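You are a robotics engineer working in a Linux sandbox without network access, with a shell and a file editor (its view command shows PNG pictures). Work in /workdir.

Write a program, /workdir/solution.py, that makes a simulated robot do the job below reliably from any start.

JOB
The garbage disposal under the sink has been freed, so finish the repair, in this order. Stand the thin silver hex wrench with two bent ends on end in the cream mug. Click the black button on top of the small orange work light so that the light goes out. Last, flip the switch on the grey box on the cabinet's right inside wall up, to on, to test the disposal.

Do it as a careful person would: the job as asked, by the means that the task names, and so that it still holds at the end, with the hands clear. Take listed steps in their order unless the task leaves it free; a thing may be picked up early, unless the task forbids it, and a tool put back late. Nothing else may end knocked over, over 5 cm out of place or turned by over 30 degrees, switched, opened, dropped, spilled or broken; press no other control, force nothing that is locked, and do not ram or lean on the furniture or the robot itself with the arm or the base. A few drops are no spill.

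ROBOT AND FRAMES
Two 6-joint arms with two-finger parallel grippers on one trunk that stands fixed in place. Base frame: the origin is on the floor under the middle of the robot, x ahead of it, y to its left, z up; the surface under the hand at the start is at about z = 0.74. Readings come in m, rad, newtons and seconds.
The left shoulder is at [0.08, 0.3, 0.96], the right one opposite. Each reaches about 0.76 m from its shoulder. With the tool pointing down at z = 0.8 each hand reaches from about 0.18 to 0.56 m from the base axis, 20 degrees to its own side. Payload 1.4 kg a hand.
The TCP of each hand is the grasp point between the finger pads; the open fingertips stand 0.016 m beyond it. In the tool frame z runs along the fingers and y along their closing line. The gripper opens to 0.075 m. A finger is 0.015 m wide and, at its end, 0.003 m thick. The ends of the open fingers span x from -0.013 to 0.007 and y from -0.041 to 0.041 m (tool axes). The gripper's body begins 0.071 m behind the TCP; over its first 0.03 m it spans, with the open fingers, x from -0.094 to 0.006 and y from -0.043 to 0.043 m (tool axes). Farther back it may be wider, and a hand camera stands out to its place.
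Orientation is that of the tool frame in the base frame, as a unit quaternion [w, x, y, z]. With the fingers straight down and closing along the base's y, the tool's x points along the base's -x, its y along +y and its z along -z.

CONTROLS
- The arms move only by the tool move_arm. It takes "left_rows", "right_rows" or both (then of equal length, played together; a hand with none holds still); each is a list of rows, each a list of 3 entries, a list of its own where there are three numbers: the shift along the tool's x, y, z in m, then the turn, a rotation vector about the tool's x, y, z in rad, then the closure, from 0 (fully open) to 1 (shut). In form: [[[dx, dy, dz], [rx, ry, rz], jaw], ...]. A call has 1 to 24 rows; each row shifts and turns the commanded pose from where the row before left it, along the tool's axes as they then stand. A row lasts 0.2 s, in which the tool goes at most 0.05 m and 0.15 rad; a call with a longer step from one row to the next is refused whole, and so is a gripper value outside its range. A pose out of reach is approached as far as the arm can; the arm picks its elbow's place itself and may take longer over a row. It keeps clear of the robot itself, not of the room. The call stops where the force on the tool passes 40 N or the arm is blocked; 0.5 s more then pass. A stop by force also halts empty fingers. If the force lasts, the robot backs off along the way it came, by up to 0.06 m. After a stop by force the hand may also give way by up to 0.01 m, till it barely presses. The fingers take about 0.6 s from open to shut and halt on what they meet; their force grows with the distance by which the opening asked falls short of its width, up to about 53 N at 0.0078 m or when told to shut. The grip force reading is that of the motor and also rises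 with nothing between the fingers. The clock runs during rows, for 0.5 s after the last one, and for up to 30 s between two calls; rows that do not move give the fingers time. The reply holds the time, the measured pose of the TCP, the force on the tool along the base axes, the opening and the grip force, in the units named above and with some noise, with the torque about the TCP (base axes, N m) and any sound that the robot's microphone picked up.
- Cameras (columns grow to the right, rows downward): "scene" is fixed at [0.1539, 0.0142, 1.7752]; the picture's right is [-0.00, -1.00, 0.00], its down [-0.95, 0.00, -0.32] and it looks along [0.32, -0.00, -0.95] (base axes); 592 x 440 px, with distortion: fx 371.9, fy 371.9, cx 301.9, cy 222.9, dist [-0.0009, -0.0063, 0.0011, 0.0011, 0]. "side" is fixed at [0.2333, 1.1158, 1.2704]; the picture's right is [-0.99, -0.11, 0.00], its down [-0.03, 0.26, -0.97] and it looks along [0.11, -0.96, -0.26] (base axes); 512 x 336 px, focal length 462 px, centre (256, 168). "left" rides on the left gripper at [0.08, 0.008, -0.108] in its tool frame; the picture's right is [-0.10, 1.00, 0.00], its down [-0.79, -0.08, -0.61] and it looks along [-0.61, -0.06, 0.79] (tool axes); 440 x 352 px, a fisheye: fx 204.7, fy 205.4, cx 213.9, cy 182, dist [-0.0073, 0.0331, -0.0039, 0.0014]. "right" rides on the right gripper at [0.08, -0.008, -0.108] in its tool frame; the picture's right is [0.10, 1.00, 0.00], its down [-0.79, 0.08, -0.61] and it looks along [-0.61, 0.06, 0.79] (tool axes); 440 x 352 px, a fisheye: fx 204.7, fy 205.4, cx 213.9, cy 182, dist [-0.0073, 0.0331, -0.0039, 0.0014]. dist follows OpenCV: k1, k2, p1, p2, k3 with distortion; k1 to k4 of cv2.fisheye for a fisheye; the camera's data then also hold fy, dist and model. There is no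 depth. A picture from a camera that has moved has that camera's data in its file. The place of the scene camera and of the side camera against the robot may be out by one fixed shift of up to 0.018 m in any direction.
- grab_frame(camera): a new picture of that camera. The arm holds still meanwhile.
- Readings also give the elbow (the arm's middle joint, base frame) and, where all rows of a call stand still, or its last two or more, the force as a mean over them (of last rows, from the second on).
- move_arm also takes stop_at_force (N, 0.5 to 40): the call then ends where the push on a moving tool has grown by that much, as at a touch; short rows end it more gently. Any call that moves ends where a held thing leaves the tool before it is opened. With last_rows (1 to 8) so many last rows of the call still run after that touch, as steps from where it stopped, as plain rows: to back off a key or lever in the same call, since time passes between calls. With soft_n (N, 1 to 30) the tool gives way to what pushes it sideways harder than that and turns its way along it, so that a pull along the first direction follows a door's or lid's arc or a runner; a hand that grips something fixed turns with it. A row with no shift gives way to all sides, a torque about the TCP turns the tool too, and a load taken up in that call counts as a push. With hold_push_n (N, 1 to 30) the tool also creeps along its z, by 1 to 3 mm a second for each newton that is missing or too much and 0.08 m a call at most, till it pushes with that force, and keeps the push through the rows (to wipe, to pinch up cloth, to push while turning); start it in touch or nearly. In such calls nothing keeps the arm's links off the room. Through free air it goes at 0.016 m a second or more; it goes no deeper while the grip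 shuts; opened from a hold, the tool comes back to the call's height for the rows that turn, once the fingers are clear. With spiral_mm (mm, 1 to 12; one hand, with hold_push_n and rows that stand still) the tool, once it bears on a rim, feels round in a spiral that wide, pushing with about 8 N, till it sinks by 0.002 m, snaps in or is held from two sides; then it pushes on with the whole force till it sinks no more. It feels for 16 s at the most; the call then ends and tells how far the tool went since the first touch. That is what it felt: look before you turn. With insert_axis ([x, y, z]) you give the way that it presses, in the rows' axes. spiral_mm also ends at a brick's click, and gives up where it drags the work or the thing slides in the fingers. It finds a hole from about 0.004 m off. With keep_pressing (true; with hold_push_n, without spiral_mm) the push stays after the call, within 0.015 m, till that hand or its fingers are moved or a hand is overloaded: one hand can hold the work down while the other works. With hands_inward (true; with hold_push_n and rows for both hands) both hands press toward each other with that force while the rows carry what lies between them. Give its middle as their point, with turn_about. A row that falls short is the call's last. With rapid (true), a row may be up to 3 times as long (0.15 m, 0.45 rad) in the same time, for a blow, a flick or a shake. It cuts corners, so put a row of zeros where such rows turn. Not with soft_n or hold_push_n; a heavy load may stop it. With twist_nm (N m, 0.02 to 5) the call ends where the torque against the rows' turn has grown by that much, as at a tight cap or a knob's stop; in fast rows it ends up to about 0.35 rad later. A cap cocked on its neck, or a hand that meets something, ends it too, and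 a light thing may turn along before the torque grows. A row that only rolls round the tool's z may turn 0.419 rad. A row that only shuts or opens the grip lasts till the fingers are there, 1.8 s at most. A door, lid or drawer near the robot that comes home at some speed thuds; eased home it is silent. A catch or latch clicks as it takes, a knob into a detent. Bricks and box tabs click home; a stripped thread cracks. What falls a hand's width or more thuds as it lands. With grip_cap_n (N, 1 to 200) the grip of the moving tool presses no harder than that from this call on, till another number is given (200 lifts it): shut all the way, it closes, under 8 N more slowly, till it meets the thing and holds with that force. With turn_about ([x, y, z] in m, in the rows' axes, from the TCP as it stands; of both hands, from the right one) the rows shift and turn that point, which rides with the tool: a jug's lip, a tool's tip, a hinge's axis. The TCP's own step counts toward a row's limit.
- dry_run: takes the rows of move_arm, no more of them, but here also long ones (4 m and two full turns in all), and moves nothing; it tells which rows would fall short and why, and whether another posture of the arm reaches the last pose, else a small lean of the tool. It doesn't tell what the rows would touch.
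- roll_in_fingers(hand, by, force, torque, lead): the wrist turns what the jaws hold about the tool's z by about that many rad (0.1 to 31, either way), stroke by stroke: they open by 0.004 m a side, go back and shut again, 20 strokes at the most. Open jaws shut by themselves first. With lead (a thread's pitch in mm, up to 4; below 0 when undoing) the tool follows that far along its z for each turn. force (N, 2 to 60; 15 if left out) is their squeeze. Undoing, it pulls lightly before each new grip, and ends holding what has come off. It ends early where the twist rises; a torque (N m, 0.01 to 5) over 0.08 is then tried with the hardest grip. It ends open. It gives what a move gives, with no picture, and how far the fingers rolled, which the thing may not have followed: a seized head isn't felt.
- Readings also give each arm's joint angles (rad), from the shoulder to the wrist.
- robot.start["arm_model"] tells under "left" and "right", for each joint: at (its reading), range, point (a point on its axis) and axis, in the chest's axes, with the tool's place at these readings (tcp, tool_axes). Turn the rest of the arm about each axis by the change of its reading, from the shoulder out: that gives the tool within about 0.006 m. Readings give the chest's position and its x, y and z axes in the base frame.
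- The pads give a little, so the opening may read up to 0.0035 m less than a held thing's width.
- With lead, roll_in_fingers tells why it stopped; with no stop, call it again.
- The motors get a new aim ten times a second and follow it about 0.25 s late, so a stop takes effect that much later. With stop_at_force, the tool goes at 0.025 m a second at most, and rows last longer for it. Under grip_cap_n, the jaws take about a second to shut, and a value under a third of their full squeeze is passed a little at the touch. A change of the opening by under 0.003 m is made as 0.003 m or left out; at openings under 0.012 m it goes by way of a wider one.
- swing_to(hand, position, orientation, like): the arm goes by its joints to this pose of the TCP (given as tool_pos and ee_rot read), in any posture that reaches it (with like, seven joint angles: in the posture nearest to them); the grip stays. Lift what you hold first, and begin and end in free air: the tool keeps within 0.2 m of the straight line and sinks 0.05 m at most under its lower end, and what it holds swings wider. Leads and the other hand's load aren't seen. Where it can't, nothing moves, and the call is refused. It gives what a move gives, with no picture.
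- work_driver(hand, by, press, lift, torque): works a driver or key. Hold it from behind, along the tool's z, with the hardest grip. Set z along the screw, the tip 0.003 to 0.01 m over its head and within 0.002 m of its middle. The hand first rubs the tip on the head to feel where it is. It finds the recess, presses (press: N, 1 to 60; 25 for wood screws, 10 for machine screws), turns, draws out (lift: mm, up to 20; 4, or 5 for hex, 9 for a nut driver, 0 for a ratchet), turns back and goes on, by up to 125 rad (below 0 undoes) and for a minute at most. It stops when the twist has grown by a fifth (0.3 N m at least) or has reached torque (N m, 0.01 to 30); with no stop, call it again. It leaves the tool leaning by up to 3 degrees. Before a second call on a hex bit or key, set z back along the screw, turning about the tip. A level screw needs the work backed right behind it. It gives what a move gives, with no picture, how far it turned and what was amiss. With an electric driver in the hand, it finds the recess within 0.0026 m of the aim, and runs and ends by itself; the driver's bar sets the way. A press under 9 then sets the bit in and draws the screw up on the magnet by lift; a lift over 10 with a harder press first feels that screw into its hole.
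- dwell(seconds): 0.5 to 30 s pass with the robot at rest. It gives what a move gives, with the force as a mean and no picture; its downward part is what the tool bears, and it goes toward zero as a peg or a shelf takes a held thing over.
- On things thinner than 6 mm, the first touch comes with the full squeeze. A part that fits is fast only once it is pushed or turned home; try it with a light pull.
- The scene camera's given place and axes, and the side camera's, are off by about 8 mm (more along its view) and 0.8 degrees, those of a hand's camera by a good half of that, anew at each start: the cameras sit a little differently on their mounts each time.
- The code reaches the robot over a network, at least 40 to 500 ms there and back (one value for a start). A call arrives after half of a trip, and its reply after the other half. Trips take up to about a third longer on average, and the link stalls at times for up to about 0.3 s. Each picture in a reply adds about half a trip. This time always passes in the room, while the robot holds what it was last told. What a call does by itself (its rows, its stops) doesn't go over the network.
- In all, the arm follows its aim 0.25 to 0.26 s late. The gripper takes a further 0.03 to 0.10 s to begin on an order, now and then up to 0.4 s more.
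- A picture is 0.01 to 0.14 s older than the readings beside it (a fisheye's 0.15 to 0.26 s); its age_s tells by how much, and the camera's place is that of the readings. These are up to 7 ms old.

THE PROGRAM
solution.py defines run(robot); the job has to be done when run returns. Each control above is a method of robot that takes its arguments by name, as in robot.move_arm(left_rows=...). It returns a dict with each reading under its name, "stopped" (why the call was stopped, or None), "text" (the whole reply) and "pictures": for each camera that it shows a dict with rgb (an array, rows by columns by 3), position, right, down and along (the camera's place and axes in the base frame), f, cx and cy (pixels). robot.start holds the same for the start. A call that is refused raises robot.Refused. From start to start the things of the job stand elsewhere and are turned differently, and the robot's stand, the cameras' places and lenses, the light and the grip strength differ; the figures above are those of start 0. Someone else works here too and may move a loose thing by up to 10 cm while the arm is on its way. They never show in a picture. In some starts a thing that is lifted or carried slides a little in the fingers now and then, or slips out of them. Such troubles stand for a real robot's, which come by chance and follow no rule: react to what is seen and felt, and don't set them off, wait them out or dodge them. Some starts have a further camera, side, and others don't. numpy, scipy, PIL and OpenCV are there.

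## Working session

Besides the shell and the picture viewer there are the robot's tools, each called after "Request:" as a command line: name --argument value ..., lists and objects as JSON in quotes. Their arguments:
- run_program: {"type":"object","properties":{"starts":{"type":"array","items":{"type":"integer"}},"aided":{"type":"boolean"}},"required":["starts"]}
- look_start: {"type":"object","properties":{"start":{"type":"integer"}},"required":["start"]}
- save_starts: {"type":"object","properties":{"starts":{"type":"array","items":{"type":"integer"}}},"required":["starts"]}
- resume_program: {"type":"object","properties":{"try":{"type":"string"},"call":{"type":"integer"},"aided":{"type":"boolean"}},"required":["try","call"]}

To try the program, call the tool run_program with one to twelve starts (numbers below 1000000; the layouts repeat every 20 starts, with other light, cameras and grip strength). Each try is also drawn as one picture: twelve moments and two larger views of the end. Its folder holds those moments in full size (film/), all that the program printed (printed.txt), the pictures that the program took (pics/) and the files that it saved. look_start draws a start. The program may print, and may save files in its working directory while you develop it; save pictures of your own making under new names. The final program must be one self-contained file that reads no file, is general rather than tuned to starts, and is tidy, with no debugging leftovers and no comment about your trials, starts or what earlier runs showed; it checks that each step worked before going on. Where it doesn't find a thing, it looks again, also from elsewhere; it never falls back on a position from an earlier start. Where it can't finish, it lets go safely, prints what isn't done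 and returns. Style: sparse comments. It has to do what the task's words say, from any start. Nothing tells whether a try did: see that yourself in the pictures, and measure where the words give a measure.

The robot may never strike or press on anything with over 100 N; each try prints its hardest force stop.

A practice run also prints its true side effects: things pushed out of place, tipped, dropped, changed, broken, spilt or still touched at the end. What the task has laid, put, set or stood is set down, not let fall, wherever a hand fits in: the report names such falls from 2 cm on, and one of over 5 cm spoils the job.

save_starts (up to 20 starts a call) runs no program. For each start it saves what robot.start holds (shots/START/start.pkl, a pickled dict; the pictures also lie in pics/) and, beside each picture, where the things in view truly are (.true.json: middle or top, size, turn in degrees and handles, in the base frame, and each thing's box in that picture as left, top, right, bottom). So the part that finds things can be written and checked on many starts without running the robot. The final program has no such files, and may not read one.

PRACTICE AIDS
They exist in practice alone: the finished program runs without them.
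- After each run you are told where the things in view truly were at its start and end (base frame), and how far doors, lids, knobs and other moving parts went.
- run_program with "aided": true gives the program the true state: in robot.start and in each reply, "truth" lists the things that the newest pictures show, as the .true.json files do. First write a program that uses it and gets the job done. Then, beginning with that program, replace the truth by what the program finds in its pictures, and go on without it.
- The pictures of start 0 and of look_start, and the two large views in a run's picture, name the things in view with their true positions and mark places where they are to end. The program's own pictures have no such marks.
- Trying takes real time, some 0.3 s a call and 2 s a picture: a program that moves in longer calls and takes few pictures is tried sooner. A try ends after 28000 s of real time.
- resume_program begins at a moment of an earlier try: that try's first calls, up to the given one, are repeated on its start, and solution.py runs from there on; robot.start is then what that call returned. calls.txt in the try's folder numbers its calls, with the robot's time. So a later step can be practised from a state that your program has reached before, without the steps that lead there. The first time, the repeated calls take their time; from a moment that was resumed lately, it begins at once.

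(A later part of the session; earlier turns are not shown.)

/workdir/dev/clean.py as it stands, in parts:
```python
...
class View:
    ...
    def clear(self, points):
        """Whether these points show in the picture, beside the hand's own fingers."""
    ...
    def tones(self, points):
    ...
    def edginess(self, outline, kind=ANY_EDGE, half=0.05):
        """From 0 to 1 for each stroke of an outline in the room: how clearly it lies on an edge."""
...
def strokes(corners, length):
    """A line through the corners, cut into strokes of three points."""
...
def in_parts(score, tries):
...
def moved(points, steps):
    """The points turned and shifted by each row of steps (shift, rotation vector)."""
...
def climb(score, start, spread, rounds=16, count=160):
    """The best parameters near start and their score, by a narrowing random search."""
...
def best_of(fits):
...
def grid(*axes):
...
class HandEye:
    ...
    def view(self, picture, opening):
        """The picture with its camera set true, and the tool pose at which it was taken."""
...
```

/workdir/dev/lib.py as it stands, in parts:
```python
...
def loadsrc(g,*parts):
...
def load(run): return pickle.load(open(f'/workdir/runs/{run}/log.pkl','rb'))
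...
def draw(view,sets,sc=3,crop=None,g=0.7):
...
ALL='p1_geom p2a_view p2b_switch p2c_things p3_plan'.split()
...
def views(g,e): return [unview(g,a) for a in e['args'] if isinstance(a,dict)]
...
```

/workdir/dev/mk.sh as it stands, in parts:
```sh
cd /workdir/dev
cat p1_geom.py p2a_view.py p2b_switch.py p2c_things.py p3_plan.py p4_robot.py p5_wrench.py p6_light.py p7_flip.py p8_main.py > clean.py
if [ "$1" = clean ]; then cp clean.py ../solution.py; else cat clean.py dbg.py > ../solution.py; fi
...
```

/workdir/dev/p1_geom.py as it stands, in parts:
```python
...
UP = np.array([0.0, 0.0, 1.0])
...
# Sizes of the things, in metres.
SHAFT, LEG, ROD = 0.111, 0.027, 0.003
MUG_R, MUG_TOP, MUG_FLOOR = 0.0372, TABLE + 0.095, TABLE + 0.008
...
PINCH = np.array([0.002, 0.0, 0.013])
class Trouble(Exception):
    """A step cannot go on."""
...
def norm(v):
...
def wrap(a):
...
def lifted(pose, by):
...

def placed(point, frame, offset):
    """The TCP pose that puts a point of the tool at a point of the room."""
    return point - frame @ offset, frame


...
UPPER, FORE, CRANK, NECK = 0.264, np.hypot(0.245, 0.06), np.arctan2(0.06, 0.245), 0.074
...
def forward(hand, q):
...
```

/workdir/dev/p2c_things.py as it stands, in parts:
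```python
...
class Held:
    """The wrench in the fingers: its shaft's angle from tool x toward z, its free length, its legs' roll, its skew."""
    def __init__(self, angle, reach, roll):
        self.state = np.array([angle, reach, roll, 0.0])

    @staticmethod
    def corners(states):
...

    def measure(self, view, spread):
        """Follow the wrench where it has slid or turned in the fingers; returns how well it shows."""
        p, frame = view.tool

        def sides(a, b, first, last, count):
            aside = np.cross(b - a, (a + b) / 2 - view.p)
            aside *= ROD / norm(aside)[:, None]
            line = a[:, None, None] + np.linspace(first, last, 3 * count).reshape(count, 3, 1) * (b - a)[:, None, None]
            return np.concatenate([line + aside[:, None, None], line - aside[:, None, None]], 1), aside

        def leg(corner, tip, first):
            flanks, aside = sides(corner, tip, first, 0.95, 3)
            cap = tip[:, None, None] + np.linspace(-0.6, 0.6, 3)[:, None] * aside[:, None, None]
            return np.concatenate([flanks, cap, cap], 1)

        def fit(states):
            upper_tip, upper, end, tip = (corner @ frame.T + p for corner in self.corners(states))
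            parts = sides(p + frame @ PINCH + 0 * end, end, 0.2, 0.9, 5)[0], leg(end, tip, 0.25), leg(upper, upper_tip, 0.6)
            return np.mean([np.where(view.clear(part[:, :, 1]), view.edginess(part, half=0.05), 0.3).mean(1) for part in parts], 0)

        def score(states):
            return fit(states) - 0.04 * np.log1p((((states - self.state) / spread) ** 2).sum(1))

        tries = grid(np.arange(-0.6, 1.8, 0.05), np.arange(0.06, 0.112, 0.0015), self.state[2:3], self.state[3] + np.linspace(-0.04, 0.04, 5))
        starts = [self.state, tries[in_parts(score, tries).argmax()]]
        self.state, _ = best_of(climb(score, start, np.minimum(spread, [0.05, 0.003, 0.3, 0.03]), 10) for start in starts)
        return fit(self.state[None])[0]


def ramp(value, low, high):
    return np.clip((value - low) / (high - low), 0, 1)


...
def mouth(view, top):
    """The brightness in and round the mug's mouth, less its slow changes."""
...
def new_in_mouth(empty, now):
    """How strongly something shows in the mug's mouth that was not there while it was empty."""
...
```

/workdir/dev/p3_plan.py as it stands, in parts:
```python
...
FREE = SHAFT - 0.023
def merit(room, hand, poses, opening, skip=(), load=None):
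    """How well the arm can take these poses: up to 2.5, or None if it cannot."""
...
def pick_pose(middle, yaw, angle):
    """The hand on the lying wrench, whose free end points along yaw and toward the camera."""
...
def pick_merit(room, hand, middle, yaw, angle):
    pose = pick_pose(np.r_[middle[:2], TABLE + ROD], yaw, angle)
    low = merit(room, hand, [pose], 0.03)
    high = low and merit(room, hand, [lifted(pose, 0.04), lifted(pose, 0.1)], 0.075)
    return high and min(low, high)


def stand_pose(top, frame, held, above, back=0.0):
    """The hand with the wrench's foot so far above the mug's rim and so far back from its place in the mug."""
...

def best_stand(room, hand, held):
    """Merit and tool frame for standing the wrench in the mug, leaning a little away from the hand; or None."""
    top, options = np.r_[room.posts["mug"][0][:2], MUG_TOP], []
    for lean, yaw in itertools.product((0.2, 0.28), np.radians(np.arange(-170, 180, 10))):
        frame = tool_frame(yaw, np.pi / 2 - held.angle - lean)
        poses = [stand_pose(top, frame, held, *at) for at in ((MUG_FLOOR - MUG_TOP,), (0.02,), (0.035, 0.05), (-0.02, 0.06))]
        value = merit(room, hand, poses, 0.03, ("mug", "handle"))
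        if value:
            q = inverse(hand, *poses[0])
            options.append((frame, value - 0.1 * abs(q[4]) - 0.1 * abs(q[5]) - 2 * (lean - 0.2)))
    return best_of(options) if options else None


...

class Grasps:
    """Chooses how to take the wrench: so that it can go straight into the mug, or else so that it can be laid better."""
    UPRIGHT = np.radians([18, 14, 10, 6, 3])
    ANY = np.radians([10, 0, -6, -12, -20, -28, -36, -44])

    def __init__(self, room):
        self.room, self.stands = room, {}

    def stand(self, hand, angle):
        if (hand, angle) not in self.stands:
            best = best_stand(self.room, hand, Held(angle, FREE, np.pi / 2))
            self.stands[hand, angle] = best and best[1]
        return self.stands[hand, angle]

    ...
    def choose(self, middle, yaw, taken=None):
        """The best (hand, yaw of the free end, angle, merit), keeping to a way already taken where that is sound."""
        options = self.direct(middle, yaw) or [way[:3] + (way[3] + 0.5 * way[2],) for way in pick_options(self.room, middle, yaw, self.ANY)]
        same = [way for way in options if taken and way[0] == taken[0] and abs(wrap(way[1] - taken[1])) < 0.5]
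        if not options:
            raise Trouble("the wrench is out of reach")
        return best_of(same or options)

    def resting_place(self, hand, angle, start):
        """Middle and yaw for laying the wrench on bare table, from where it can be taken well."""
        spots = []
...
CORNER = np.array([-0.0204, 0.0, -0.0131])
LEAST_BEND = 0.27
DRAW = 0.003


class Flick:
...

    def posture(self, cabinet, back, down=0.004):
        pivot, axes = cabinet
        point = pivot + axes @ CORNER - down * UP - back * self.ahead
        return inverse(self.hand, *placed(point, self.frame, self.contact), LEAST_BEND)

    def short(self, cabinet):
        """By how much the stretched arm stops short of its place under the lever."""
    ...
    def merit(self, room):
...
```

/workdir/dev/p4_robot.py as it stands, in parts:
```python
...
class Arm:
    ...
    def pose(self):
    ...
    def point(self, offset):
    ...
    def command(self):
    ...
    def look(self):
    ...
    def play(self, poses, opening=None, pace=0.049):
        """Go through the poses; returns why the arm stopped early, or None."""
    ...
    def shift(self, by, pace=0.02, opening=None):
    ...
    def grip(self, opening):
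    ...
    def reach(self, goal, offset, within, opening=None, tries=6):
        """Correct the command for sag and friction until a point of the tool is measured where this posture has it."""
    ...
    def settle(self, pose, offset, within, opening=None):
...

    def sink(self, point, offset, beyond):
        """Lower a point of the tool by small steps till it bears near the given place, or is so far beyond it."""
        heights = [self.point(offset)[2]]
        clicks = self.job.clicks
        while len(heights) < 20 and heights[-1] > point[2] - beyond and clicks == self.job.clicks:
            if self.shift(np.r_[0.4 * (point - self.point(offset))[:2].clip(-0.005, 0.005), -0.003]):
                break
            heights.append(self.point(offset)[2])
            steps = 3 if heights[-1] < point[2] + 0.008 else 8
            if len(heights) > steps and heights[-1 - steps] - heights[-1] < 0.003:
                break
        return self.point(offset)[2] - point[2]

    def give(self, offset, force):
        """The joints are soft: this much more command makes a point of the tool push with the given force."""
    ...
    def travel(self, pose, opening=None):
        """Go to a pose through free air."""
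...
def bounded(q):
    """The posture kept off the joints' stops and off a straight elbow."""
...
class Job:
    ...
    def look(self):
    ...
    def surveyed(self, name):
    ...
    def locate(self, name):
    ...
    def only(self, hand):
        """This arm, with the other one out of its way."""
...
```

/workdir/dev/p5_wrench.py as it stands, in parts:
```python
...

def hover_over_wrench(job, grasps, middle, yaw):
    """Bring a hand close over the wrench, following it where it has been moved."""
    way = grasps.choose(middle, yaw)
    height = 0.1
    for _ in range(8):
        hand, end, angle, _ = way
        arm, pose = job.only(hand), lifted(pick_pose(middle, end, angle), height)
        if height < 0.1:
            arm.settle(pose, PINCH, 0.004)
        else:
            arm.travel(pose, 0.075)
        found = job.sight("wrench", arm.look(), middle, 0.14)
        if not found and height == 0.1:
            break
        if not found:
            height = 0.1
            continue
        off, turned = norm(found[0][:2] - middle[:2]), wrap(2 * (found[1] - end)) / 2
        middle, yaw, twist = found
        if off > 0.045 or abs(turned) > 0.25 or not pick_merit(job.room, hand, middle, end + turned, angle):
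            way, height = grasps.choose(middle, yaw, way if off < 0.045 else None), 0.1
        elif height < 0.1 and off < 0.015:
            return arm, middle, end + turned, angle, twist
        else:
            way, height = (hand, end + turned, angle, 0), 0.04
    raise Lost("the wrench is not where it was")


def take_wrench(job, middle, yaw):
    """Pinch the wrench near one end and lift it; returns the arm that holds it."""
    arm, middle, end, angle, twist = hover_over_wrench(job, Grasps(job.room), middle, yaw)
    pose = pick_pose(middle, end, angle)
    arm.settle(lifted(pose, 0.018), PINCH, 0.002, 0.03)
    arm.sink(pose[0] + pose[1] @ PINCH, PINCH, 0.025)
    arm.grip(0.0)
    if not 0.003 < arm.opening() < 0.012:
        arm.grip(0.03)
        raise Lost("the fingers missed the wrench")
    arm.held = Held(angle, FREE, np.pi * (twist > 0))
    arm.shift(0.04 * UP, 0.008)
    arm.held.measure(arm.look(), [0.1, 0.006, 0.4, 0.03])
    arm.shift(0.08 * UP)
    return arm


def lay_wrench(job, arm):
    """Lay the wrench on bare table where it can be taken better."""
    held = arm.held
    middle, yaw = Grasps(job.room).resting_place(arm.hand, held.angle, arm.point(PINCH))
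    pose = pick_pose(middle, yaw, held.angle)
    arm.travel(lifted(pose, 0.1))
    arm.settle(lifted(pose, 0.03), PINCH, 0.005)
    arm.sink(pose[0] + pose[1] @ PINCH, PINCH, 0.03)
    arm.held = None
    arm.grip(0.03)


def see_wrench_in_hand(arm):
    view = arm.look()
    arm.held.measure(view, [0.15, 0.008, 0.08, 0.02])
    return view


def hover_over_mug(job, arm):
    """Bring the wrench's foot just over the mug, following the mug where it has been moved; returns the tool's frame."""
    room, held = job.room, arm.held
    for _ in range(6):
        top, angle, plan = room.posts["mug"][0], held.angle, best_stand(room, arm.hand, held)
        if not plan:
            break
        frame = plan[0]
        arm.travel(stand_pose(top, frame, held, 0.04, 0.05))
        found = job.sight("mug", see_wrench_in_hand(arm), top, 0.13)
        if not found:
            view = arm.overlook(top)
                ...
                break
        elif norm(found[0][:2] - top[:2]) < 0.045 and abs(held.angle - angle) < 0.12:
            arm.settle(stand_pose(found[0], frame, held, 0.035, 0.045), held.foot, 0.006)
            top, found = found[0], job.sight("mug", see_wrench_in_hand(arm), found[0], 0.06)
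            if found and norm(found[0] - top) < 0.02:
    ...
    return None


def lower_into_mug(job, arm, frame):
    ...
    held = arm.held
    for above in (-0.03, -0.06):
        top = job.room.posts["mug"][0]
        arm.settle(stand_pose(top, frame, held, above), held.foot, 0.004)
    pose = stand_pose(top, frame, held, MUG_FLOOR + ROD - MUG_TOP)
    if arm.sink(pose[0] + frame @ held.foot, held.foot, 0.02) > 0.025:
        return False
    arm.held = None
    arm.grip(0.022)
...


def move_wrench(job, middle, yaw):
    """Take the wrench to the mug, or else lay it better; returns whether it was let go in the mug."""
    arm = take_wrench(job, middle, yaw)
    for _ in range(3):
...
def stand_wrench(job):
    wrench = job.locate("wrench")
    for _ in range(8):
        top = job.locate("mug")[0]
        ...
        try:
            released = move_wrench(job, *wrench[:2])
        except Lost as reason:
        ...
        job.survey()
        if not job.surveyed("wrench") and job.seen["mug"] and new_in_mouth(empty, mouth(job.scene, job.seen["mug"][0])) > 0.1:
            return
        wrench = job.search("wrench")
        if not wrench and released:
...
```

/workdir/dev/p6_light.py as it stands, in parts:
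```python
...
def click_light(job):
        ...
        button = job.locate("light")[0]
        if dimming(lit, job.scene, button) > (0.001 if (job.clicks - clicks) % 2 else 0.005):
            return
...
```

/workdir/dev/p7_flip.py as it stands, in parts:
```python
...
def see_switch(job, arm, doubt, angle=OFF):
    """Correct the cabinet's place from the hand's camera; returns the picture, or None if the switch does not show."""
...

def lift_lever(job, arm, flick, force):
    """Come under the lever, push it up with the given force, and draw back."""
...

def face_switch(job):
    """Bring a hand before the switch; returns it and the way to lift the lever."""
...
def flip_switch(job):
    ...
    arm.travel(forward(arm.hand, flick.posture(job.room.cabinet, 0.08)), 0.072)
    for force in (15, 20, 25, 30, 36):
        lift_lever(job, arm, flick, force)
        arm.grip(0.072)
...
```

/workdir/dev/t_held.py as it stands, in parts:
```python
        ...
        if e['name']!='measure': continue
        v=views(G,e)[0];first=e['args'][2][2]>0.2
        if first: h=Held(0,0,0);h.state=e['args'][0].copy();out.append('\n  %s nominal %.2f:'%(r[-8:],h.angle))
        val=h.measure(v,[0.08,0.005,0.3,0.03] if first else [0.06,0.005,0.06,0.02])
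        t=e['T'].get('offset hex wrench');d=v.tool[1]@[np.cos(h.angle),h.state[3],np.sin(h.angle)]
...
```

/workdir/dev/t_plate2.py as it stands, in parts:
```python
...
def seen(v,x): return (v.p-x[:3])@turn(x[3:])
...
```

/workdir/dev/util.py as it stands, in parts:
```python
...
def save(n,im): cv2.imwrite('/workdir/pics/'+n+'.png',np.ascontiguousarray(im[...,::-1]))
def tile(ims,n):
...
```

View /workdir/pics/o.png

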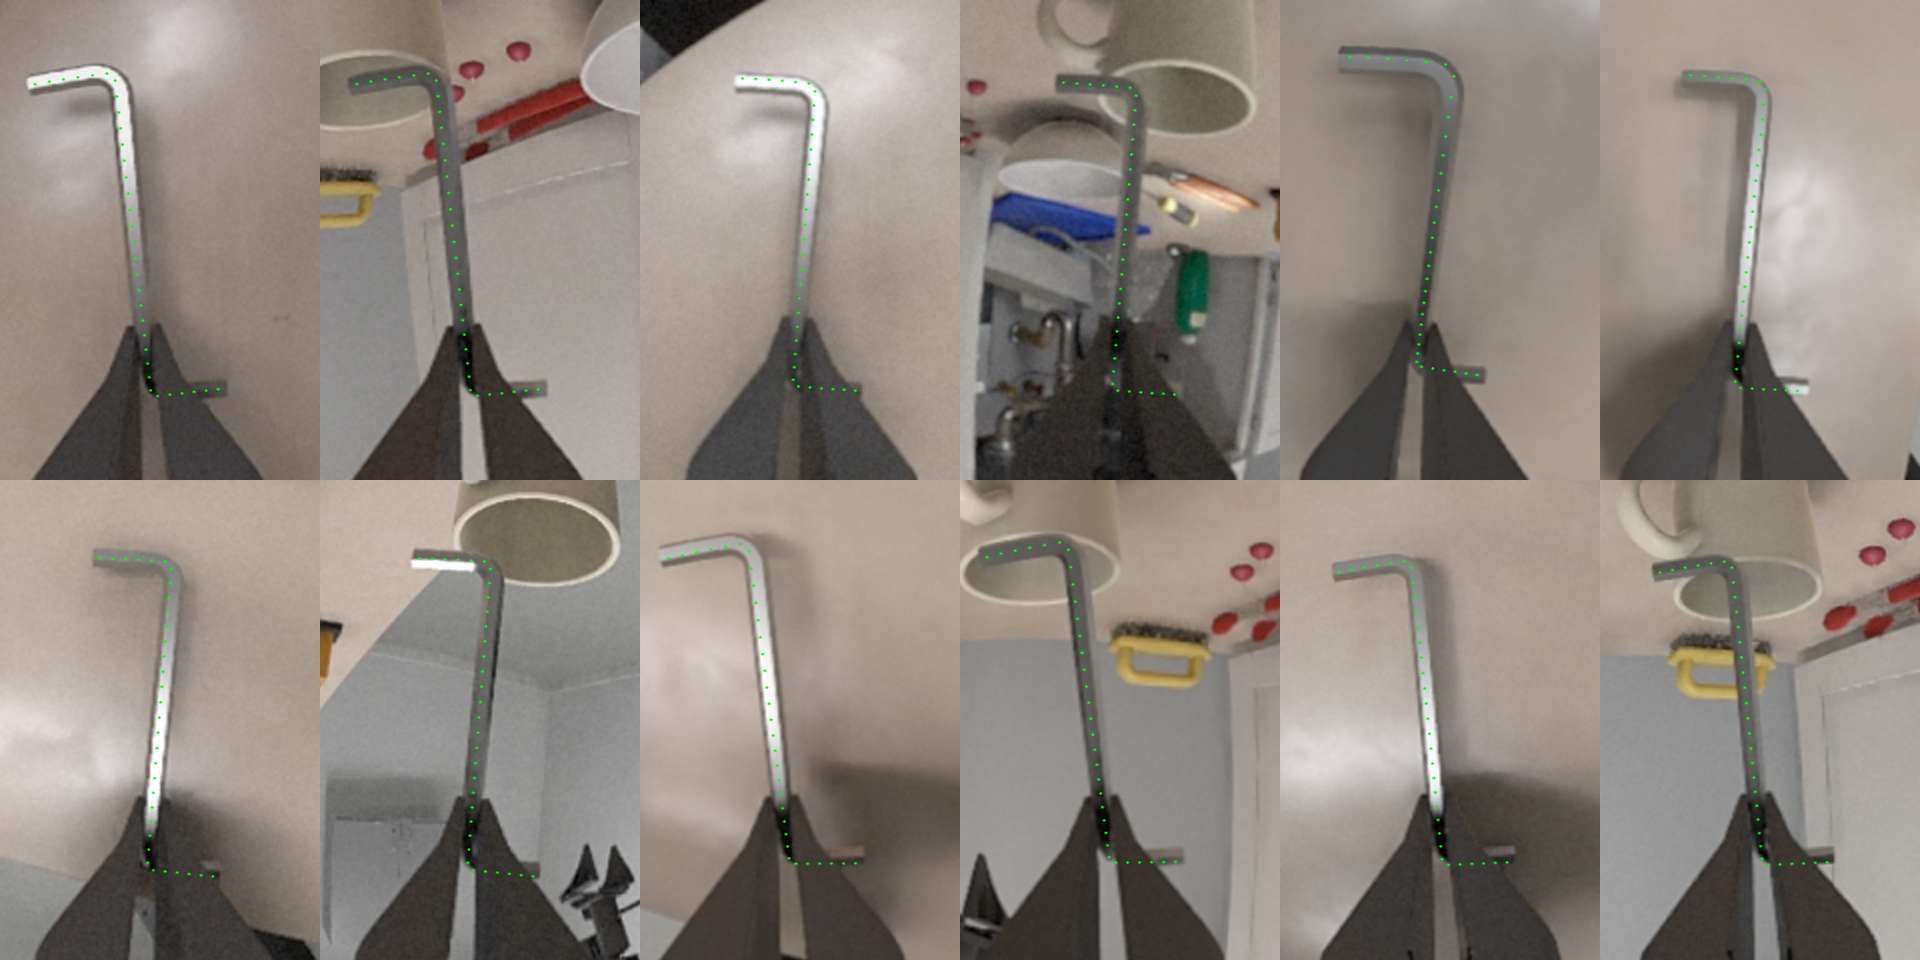

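```bash
cd /workdir/dev; export OMP_NUM_THREADS=1; python - <<'E'
from lib import *
G=globals();loadsrc(G,*ALL);ims=[]
for r,idx in (('014_start4',(7,8,10,12)),('014_start1',None)):
    L=load(r);idx=idx or [i for i,e in enumerate(L) if e['name']=='measure'][1:]
    for i in idx:
        e=L[i];v=views(G,e)[0]
        if i==idx[0]: h=Held(0,0,0);h.state=e['args'][0].copy()
        val=h.measure(v,[0.08,0.005,0.3,0.03] if i==idx[0] else [0.06,0.005,0.06,0.02])
        P=strokes(np.concatenate(Held.corners(h.state[None])),0.015).reshape(-1,3)@v.tool[1].T+v.tool[0]
        t=e['T']['offset hex wrench'];print(r,i,h.state,(np.array(t['centre'])-v.tool[0])@v.tool[1])
        ims.append(draw(v,[(P,(0,255,0))],2)[:460,300:540])
save('o',tile(ims,8))
E
```

```text
014_start4 7 [0.1421 0.0898 3.0087 0.0128] [ 0.0403 -0.0016  0.0179]
014_start4 8 [ 0.1042  0.0811  3.0289 -0.0053] [0.0408 0.0012 0.017 ]
014_start4 10 [ 0.0785  0.0807  3.0415 -0.0067] [ 0.0405 -0.0011  0.0163]
014_start4 12 [ 0.0335  0.0675  3.0549 -0.0111] [ 0.0415 -0.0014  0.0173]
014_start1 14 [0.2288 0.0891 3.195  0.0009] [0.0493 0.0108 0.0276]
014_start1 15 [ 0.26    0.0911  3.1823 -0.0082] [0.0459 0.0006 0.0308]
014_start1 17 [ 0.2867  0.0892  3.1731 -0.0127] [ 0.0455 -0.0018  0.0329]
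014_start1 19 [ 0.3105  0.0905  3.1534 -0.0162] [0.0461 0.001  0.0311]
```

View /workdir/pics/o.png

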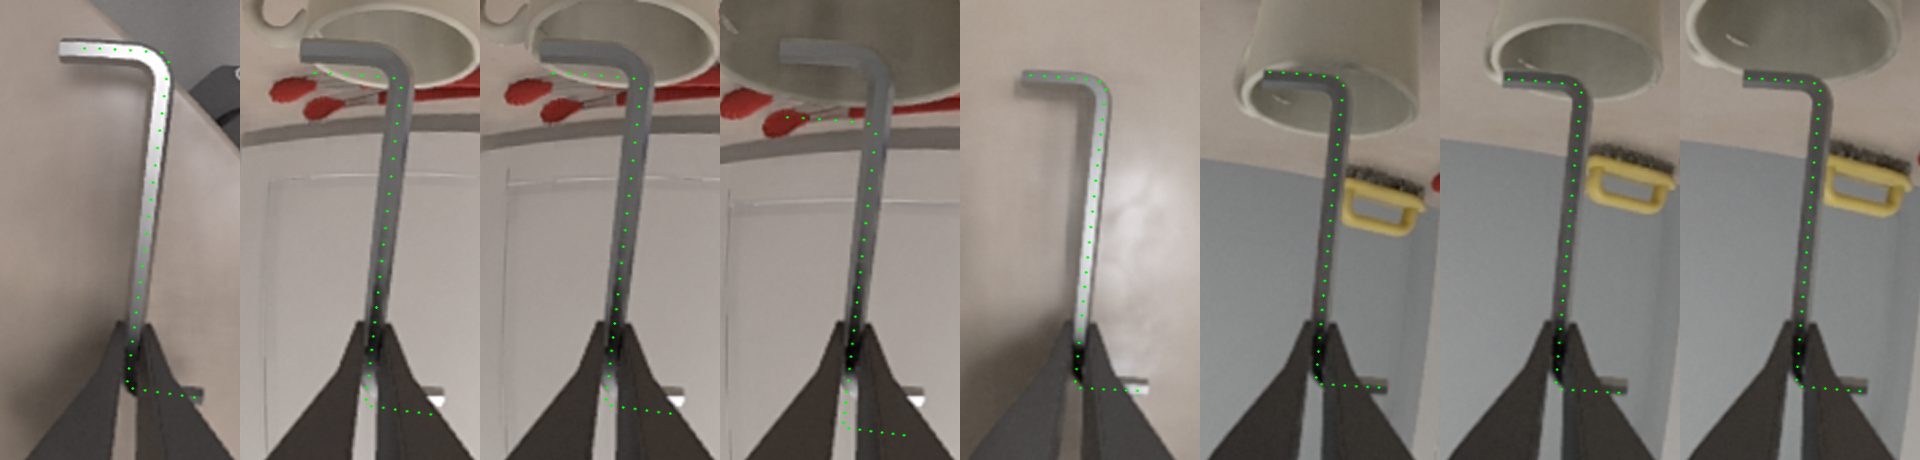

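```bash
cd /workdir/dev; export OMP_NUM_THREADS=1 OPENBLAS_NUM_THREADS=1; python - <<'E'
s=open('p2c_things.py').read()
s=s.replace('''        self.state = np.array([angle, reach, roll, 0.0])
''','''        self.state, self.grey = np.array([angle, reach, roll, 0.0]), None
''')
a=s.index('    def measure(self');b=s.index('def ramp')
s=s[:a]+'''    def measure(self, view):
        """Follow the wrench where it has slid or turned in the fingers; returns how well it shows."""
        p, frame = view.tool
        spread = np.array([0.06, 0.005, 0.25 if self.grey is None else 0.06, 0.02])

        def rod(a, b, first, count, capped):
            """How well the outline of a rod shows, and the colour along its middle."""
            aside = np.cross(b - a, (a + b) / 2 - view.p)[:, None, None]
            aside *= ROD / norm(aside)[..., None]
            line = a[:, None, None] + np.linspace(first, 0.92, 3 * count).reshape(count, 3, 1) * (b - a)[:, None, None]
            cap = b[:, None, None] + np.linspace(-0.6, 0.6, 3)[:, None] * aside
            outline = np.concatenate([line + aside, line - aside] + [cap] * 2 * capped, 1)
            edges = np.where(view.clear(outline[:, :, 1]), view.edginess(outline), 0.2)
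            return edges.mean(1), view.tones(line)[..., 1:].mean(2)

        def fit(states):
            upper_tip, upper, end, tip = (corner @ frame.T + p for corner in self.corners(states))
            foot, colour = rod(end, tip, 0.25, 3, True)
            if self.grey is not None:
                foot *= np.exp(-0.5 * (norm(colour - self.grey) / 0.08) ** 2).mean(1)
            shaft = rod(p + frame @ PINCH + 0 * end, end, 0.2, 5, False)[0]
            return 0.45 * foot + 0.3 * shaft + 0.25 * rod(upper, upper_tip, 0.6, 3, True)[0], colour

        def score(states):
            return fit(states)[0] - 0.04 * np.log1p((((states - self.state) / spread) ** 2).sum(1))

        tries = grid(np.arange(-0.6, 1.8, 0.05), np.arange(self.state[1] - 0.006, 0.112, 0.0015), self.state[2:3],
                     self.state[3] + np.linspace(-0.04, 0.04, 5))
        starts = [self.state, tries[in_parts(score, tries).argmax()]]
        self.state, _ = best_of(climb(score, start, spread * [0.8, 0.6, 1, 1], 10) for start in starts)
        value, colour = fit(self.state[None])
        if self.grey is None:
            self.grey = colour[0].mean(0)
        return value[0]


'''+s[b:]
open('p2c_things.py','w').write(s)
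s=open('p1_geom.py').read()
s=s.replace("SHAFT, LEG, ROD = 0.111, 0.027, 0.003","SHAFT, LEG, ROD = 0.111, 0.028, 0.003")
open('p1_geom.py','w').write(s)
s=open('t_held.py').read()
s=s.replace("first=e['args'][2][2]>0.2","first=e['args'][0][3]==0").replace("val=h.measure(v,[0.08,0.005,0.3,0.03] if first else [0.06,0.005,0.06,0.02])","val=h.measure(v)")
open('t_held.py','w').write(s)
E
python t_held.py 013 014
```

```text
  3_start0 nominal 0.17: 0.23/88 (0.73 dt0) 0.24/88 (0.66 dt3) 0.25/88 (0.71 dt4) 0.26/88 (0.71 dt4) 0.26/88 (0.70 dt5)
  _start13 nominal 0.24: 0.28/89 (0.57 dt0) 0.32/88 (0.48 dt8) 0.35/88 (0.41 dt9)
  4_start1 nominal -0.21: -0.22/92 (0.65 dt0) 
  4_start1 nominal 0.24: 0.26/90 (0.59 dt-3) 0.27/89 (0.60 dt0) 0.28/89 (0.66 dt1) 0.29/89 (0.65 dt1)
  _start16 nominal 0.31: 0.32/88 (0.54 dt-1) 0.33/88 (0.61 dt0) 0.33/88 (0.59 dt0) 0.36/89 (0.60 dt1)
  _start17 nominal 0.10: 0.10/88 (0.64 dt-2) 0.10/88 (0.65 dt2) 0.10/88 (0.66 dt1) 0.13/89 (0.67 dt4)
  4_start2 nominal 0.24: 0.25/87 (0.65 dt-2) 0.26/87 (0.67 dt1) 0.27/87 (0.68 dt1) 0.27/87 (0.67 dt1)
  4_start4 nominal 0.05: 0.08/88 (0.62 dt0) 0.06/87 (0.59 dt0) 0.05/87 (0.54 dt0) 0.07/87 (0.46 dt1) 
  4_start4 nominal 0.24: 0.25/89 (0.53 dt-1) 0.29/89 (0.62 dt2) 0.30/90 (0.63 dt4) 0.30/90 (0.59 dt4)
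  4_start6 nominal 0.24: 0.24/87 (0.52 dt0) 
  4_start6 nominal 0.31: 0.31/84 (0.47 dt1) 0.31/84 (0.47 dt1) 0.30/84 (0.49 dt1) 0.30/84 (0.58 dt0)
  4_start7 nominal 0.10: 0.10/89 (0.66 dt0) 0.10/89 (0.68 dt0) 0.10/89 (0.66 dt0) 0.10/89 (0.65 dt0)
```

```bash
cd /workdir/dev; python - <<'E'
s=open('p2c_things.py').read()
a=s.index('        self.state, _ = best_of(climb(score, start, spread * [0.8');b=s.index('def ramp')
s=s[:a]+'''        state, value = best_of(climb(score, start, spread * [0.8, 0.6, 1, 1], 10) for start in starts)
        if self.grey is None:
            self.state, self.grey = state, fit(state[None])[1][0].mean(0)
        elif value > score(self.state[None])[0] + 0.04:
            self.state = state
        return fit(self.state[None])[0][0]


'''+s[b:]
open('p2c_things.py','w').write(s)

s=open('p1_geom.py').read()
s=s.replace('''def placed(point''','''def drawn_back(pose, height):
    """The pose so much higher, back along the fingers."""
    return pose[0] + height * pose[1][:, 2] / pose[1][2, 2], pose[1]


def placed(point''')
open('p1_geom.py','w').write(s)

s=open('p3_plan.py').read()
s=s.replace("[lifted(pose, 0.04), lifted(pose, 0.1)], 0.075)","[drawn_back(pose, 0.04), drawn_back(pose, 0.1)], 0.075)")
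s=s.replace('''def best_stand(room, hand, held):
    """Merit and tool frame''','''def viewing_pose(top, frame, held):
    """The hand so far back that its camera sees the whole rim."""
    return stand_pose(top, frame, held, 0.035, np.interp(frame[2, 2], [-0.5, -0.2], [0.045, 0.085]))


def best_stand(room, hand, held, leans=(0.2, 0.28, 0.36)):
    """Tool frame and merit''')
s=s.replace("itertools.product((0.2, 0.28), np.radians(np.arange(-170","itertools.product(leans, np.radians(np.arange(-170")
s=s.replace('''((MUG_FLOOR - MUG_TOP,), (0.02,), (0.035, 0.05), (-0.02, 0.06))]
        value = merit(room, hand, poses, 0.03''','''((MUG_FLOOR - MUG_TOP,), (0.02,), (-0.02, 0.06))]
        value = merit(room, hand, poses + [viewing_pose(top, frame, held)], 0.03''')
s=s.replace("Held(angle, FREE, np.pi / 2))","Held(angle, FREE, np.pi / 2), (0.2, 0.28))")
s=s.replace('''    def __init__(self, room):
        self.room, self.stands = room, {}
''','''    def __init__(self, room, missed=()):
        self.room, self.missed, self.stands = room, missed, {}
''')
s=s.replace('''        same = [way for way in options if taken and way[0] == taken[0] and abs(wrap(way[1] - taken[1])) < 0.5]
        if not options:
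            raise Trouble("the wrench is out of reach")
        return best_of(same or options)
''','''        if not options:
            raise Trouble("the wrench is out of reach")
        missed = [way for place, way in self.missed if norm(place - middle) < 0.04]
        return max([way for way in options if taken and alike(way, taken)] or options,
                   key=lambda way: way[3] - sum(alike(way, other) * (1 + (way[2] == other[2])) for other in missed))
''')
s=s.replace('''class Grasps:''','''def alike(way, other):
    return way[0] == other[0] and abs(wrap(way[1] - other[1])) < 0.5


class Grasps:''')
s=s.replace("def posture(self, cabinet, back, down=0.004):","def posture(self, cabinet, back, down=0.006):")
s=s.replace("LEAST_BEND = 0.27\nDRAW = 0.003\n","LEAST_BEND = 0.27\n")
open('p3_plan.py','w').write(s)

s=open('p4_robot.py').read()
s=s.replace('''    def sink(self, point, offset, beyond):''','''    def sink(self, point, offset, beyond, patience=3):''')
s=s.replace('''            steps = 3 if heights[-1] < point[2] + 0.008 else 8
            if len(heights) > steps and heights[-1 - steps] - heights[-1] < 0.003:''','''            steps = patience if heights[-1] < point[2] + 0.008 else 7
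            if len(heights) > steps and heights[-1 - steps] - heights[-1] < 0.003:''')
open('p4_robot.py','w').write(s)

s=open('p5_wrench.py').read()
s=s.replace('''def hover_over_wrench(job, grasps, middle, yaw):
    """Bring a hand close over the wrench, following it where it has been moved."""
    way = grasps.choose(middle, yaw)
''','''def hover_over_wrench(job, grasps, middle, way):
    """Bring a hand close over the wrench, following it where it has been moved."""
''')
s=s.replace("job.only(hand), lifted(pick_pose(middle, end, angle), height)","job.only(hand), drawn_back(pick_pose(middle, end, angle), height)")
s=s.replace('''def take_wrench(job, middle, yaw):''','''def take_wrench(job, middle, yaw, missed):''')
s=s.replace('''    arm, middle, end, angle, twist = hover_over_wrench(job, Grasps(job.room), middle, yaw)
''','''    grasps = Grasps(job.room, list(missed))
    way = grasps.choose(middle, yaw)
    missed.append((middle, way))
    arm, middle, end, angle, twist = hover_over_wrench(job, grasps, middle, way)
''')
s=s.replace('''    arm.held = Held(angle''','''    missed.pop()
    arm.held = Held(angle''')
s=s.replace("arm.held.measure(arm.look(), [0.1, 0.006, 0.4, 0.03])","see_wrench_in_hand(arm)")
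s=s.replace("arm.held.measure(view, [0.15, 0.008, 0.08, 0.02])","arm.held.measure(view)")
s=s.replace("    arm.travel(lifted(pose, 0.1))\n","    arm.travel(drawn_back(pose, 0.1))\n")
s=s.replace('''    arm.held = None
    arm.grip(0.03)
''','''    arm.shift(0.005 * UP)
    arm.held = None
    arm.grip(0.03)
''')
s=s.replace("arm.travel(stand_pose(top, frame, held, 0.04, 0.05))","arm.travel(viewing_pose(top, frame, held))")
s=s.replace("arm.settle(stand_pose(found[0], frame, held, 0.035, 0.045), held.foot, 0.006)","arm.settle(viewing_pose(found[0], frame, held), held.foot, 0.006)")
s=s.replace('''    for above in (-0.03, -0.06):
        top = job.room.posts["mug"][0]
        arm.settle''','''    top = job.room.posts["mug"][0]
    for above in (-0.025, -0.068):
        arm.settle''')
s=s.replace('''held.foot, 0.02) > 0.025:
        return False
''','''held.foot, 0.01, 2) > 0.025:
        return False
    arm.shift(0.005 * UP)
''')
s=s.replace("def move_wrench(job, middle, yaw):","def move_wrench(job, middle, yaw, missed):").replace("arm = take_wrench(job, middle, yaw)","arm = take_wrench(job, middle, yaw, missed)")
s=s.replace('''    wrench = job.locate("wrench")
''','''    wrench, missed = job.locate("wrench"), []
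''').replace("move_wrench(job, *wrench[:2])","move_wrench(job, *wrench[:2], missed)")
s=s.replace('''        if not job.surveyed("wrench") and job.seen["mug"] and new_in_mouth(empty, mouth(job.scene, job.seen["mug"][0])) > 0.1:
            return
''','''        filled = job.seen["mug"] and new_in_mouth(empty, mouth(job.scene, job.seen["mug"][0])) > 0.13
        if filled and (released or not job.surveyed("wrench")):
            return
''')
open('p5_wrench.py','w').write(s)

s=open('p6_light.py').read()
s=s.replace("(0.001 if (job.clicks - clicks) % 2 else 0.005)","(0.002 if (job.clicks - clicks) % 2 else 0.008)")
open('p6_light.py','w').write(s)

s=open('p7_flip.py').read()
a=s.index('def lift_lever');b=s.index('def face_switch')
s=s[:a]+'''def push_up(arm, flick, cabinet, force, draw):
    """Lift the lever from under it. Drawing back a little keeps it from jamming, which a stretched arm needs most."""
    under = flick.posture(cabinet, 0.0)
    draw = max(draw, np.interp(under[2] - CRANK, [0.35, 0.7], [0.003, 0.0]))
    push = flick.posture(cabinet, flick.short(cabinet) + draw, 0.0) - under
    push += arm.give(flick.contact, force * (UP - 0.35 * cabinet[1][:, 0]))
    start = arm.command()
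    arm.play([forward(arm.hand, bounded(start + t * push)) for t in np.linspace(0, 1, int(force / 2.7) + 1)[1:]])
    arm.play([arm.pose()])


def lift_lever(job, arm, flick, force, draw):
    """Come under the lever, push it up, and draw back."""
    room, wide = job.room, max(flick.opening, 0.035)
    for back, within, doubt in ((0.05, 0.005, 0.015), (0.022, 0.002, 0.008)):
        if arm.reach(flick.posture(room.cabinet, back), flick.contact, within, wide) or not see_switch(job, arm, doubt):
            break
    else:
        arm.grip(flick.opening)
        if not any(arm.reach(flick.posture(room.cabinet, back), flick.contact, 0.0015) for back in (0.012, 0.0)):
            push_up(arm, flick, room.cabinet, force, draw)
    arm.shift(-0.06 * flick.ahead, 0.008, wide)
    arm.reach(flick.posture(room.cabinet, 0.08), flick.contact, 0.01, tries=1)


'''+s[b:]
s=s.replace('''    for force in (15, 20, 25, 30, 36):
        lift_lever(job, arm, flick, force)''','''    for force, draw in ((17, 0.0), (22, 0.0), (24, 0.003), (29, 0.0), (34, 0.0015), (36, 0.0)):
        lift_lever(job, arm, flick, force, draw)''')
open('p7_flip.py','w').write(s)
s=open('t_held.py').read()
s=s.replace("first=e['args'][0][3]==0","first=e['args'][0][3]==0")
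E
bash mk.sh
```

```text
1621 clean.py
```

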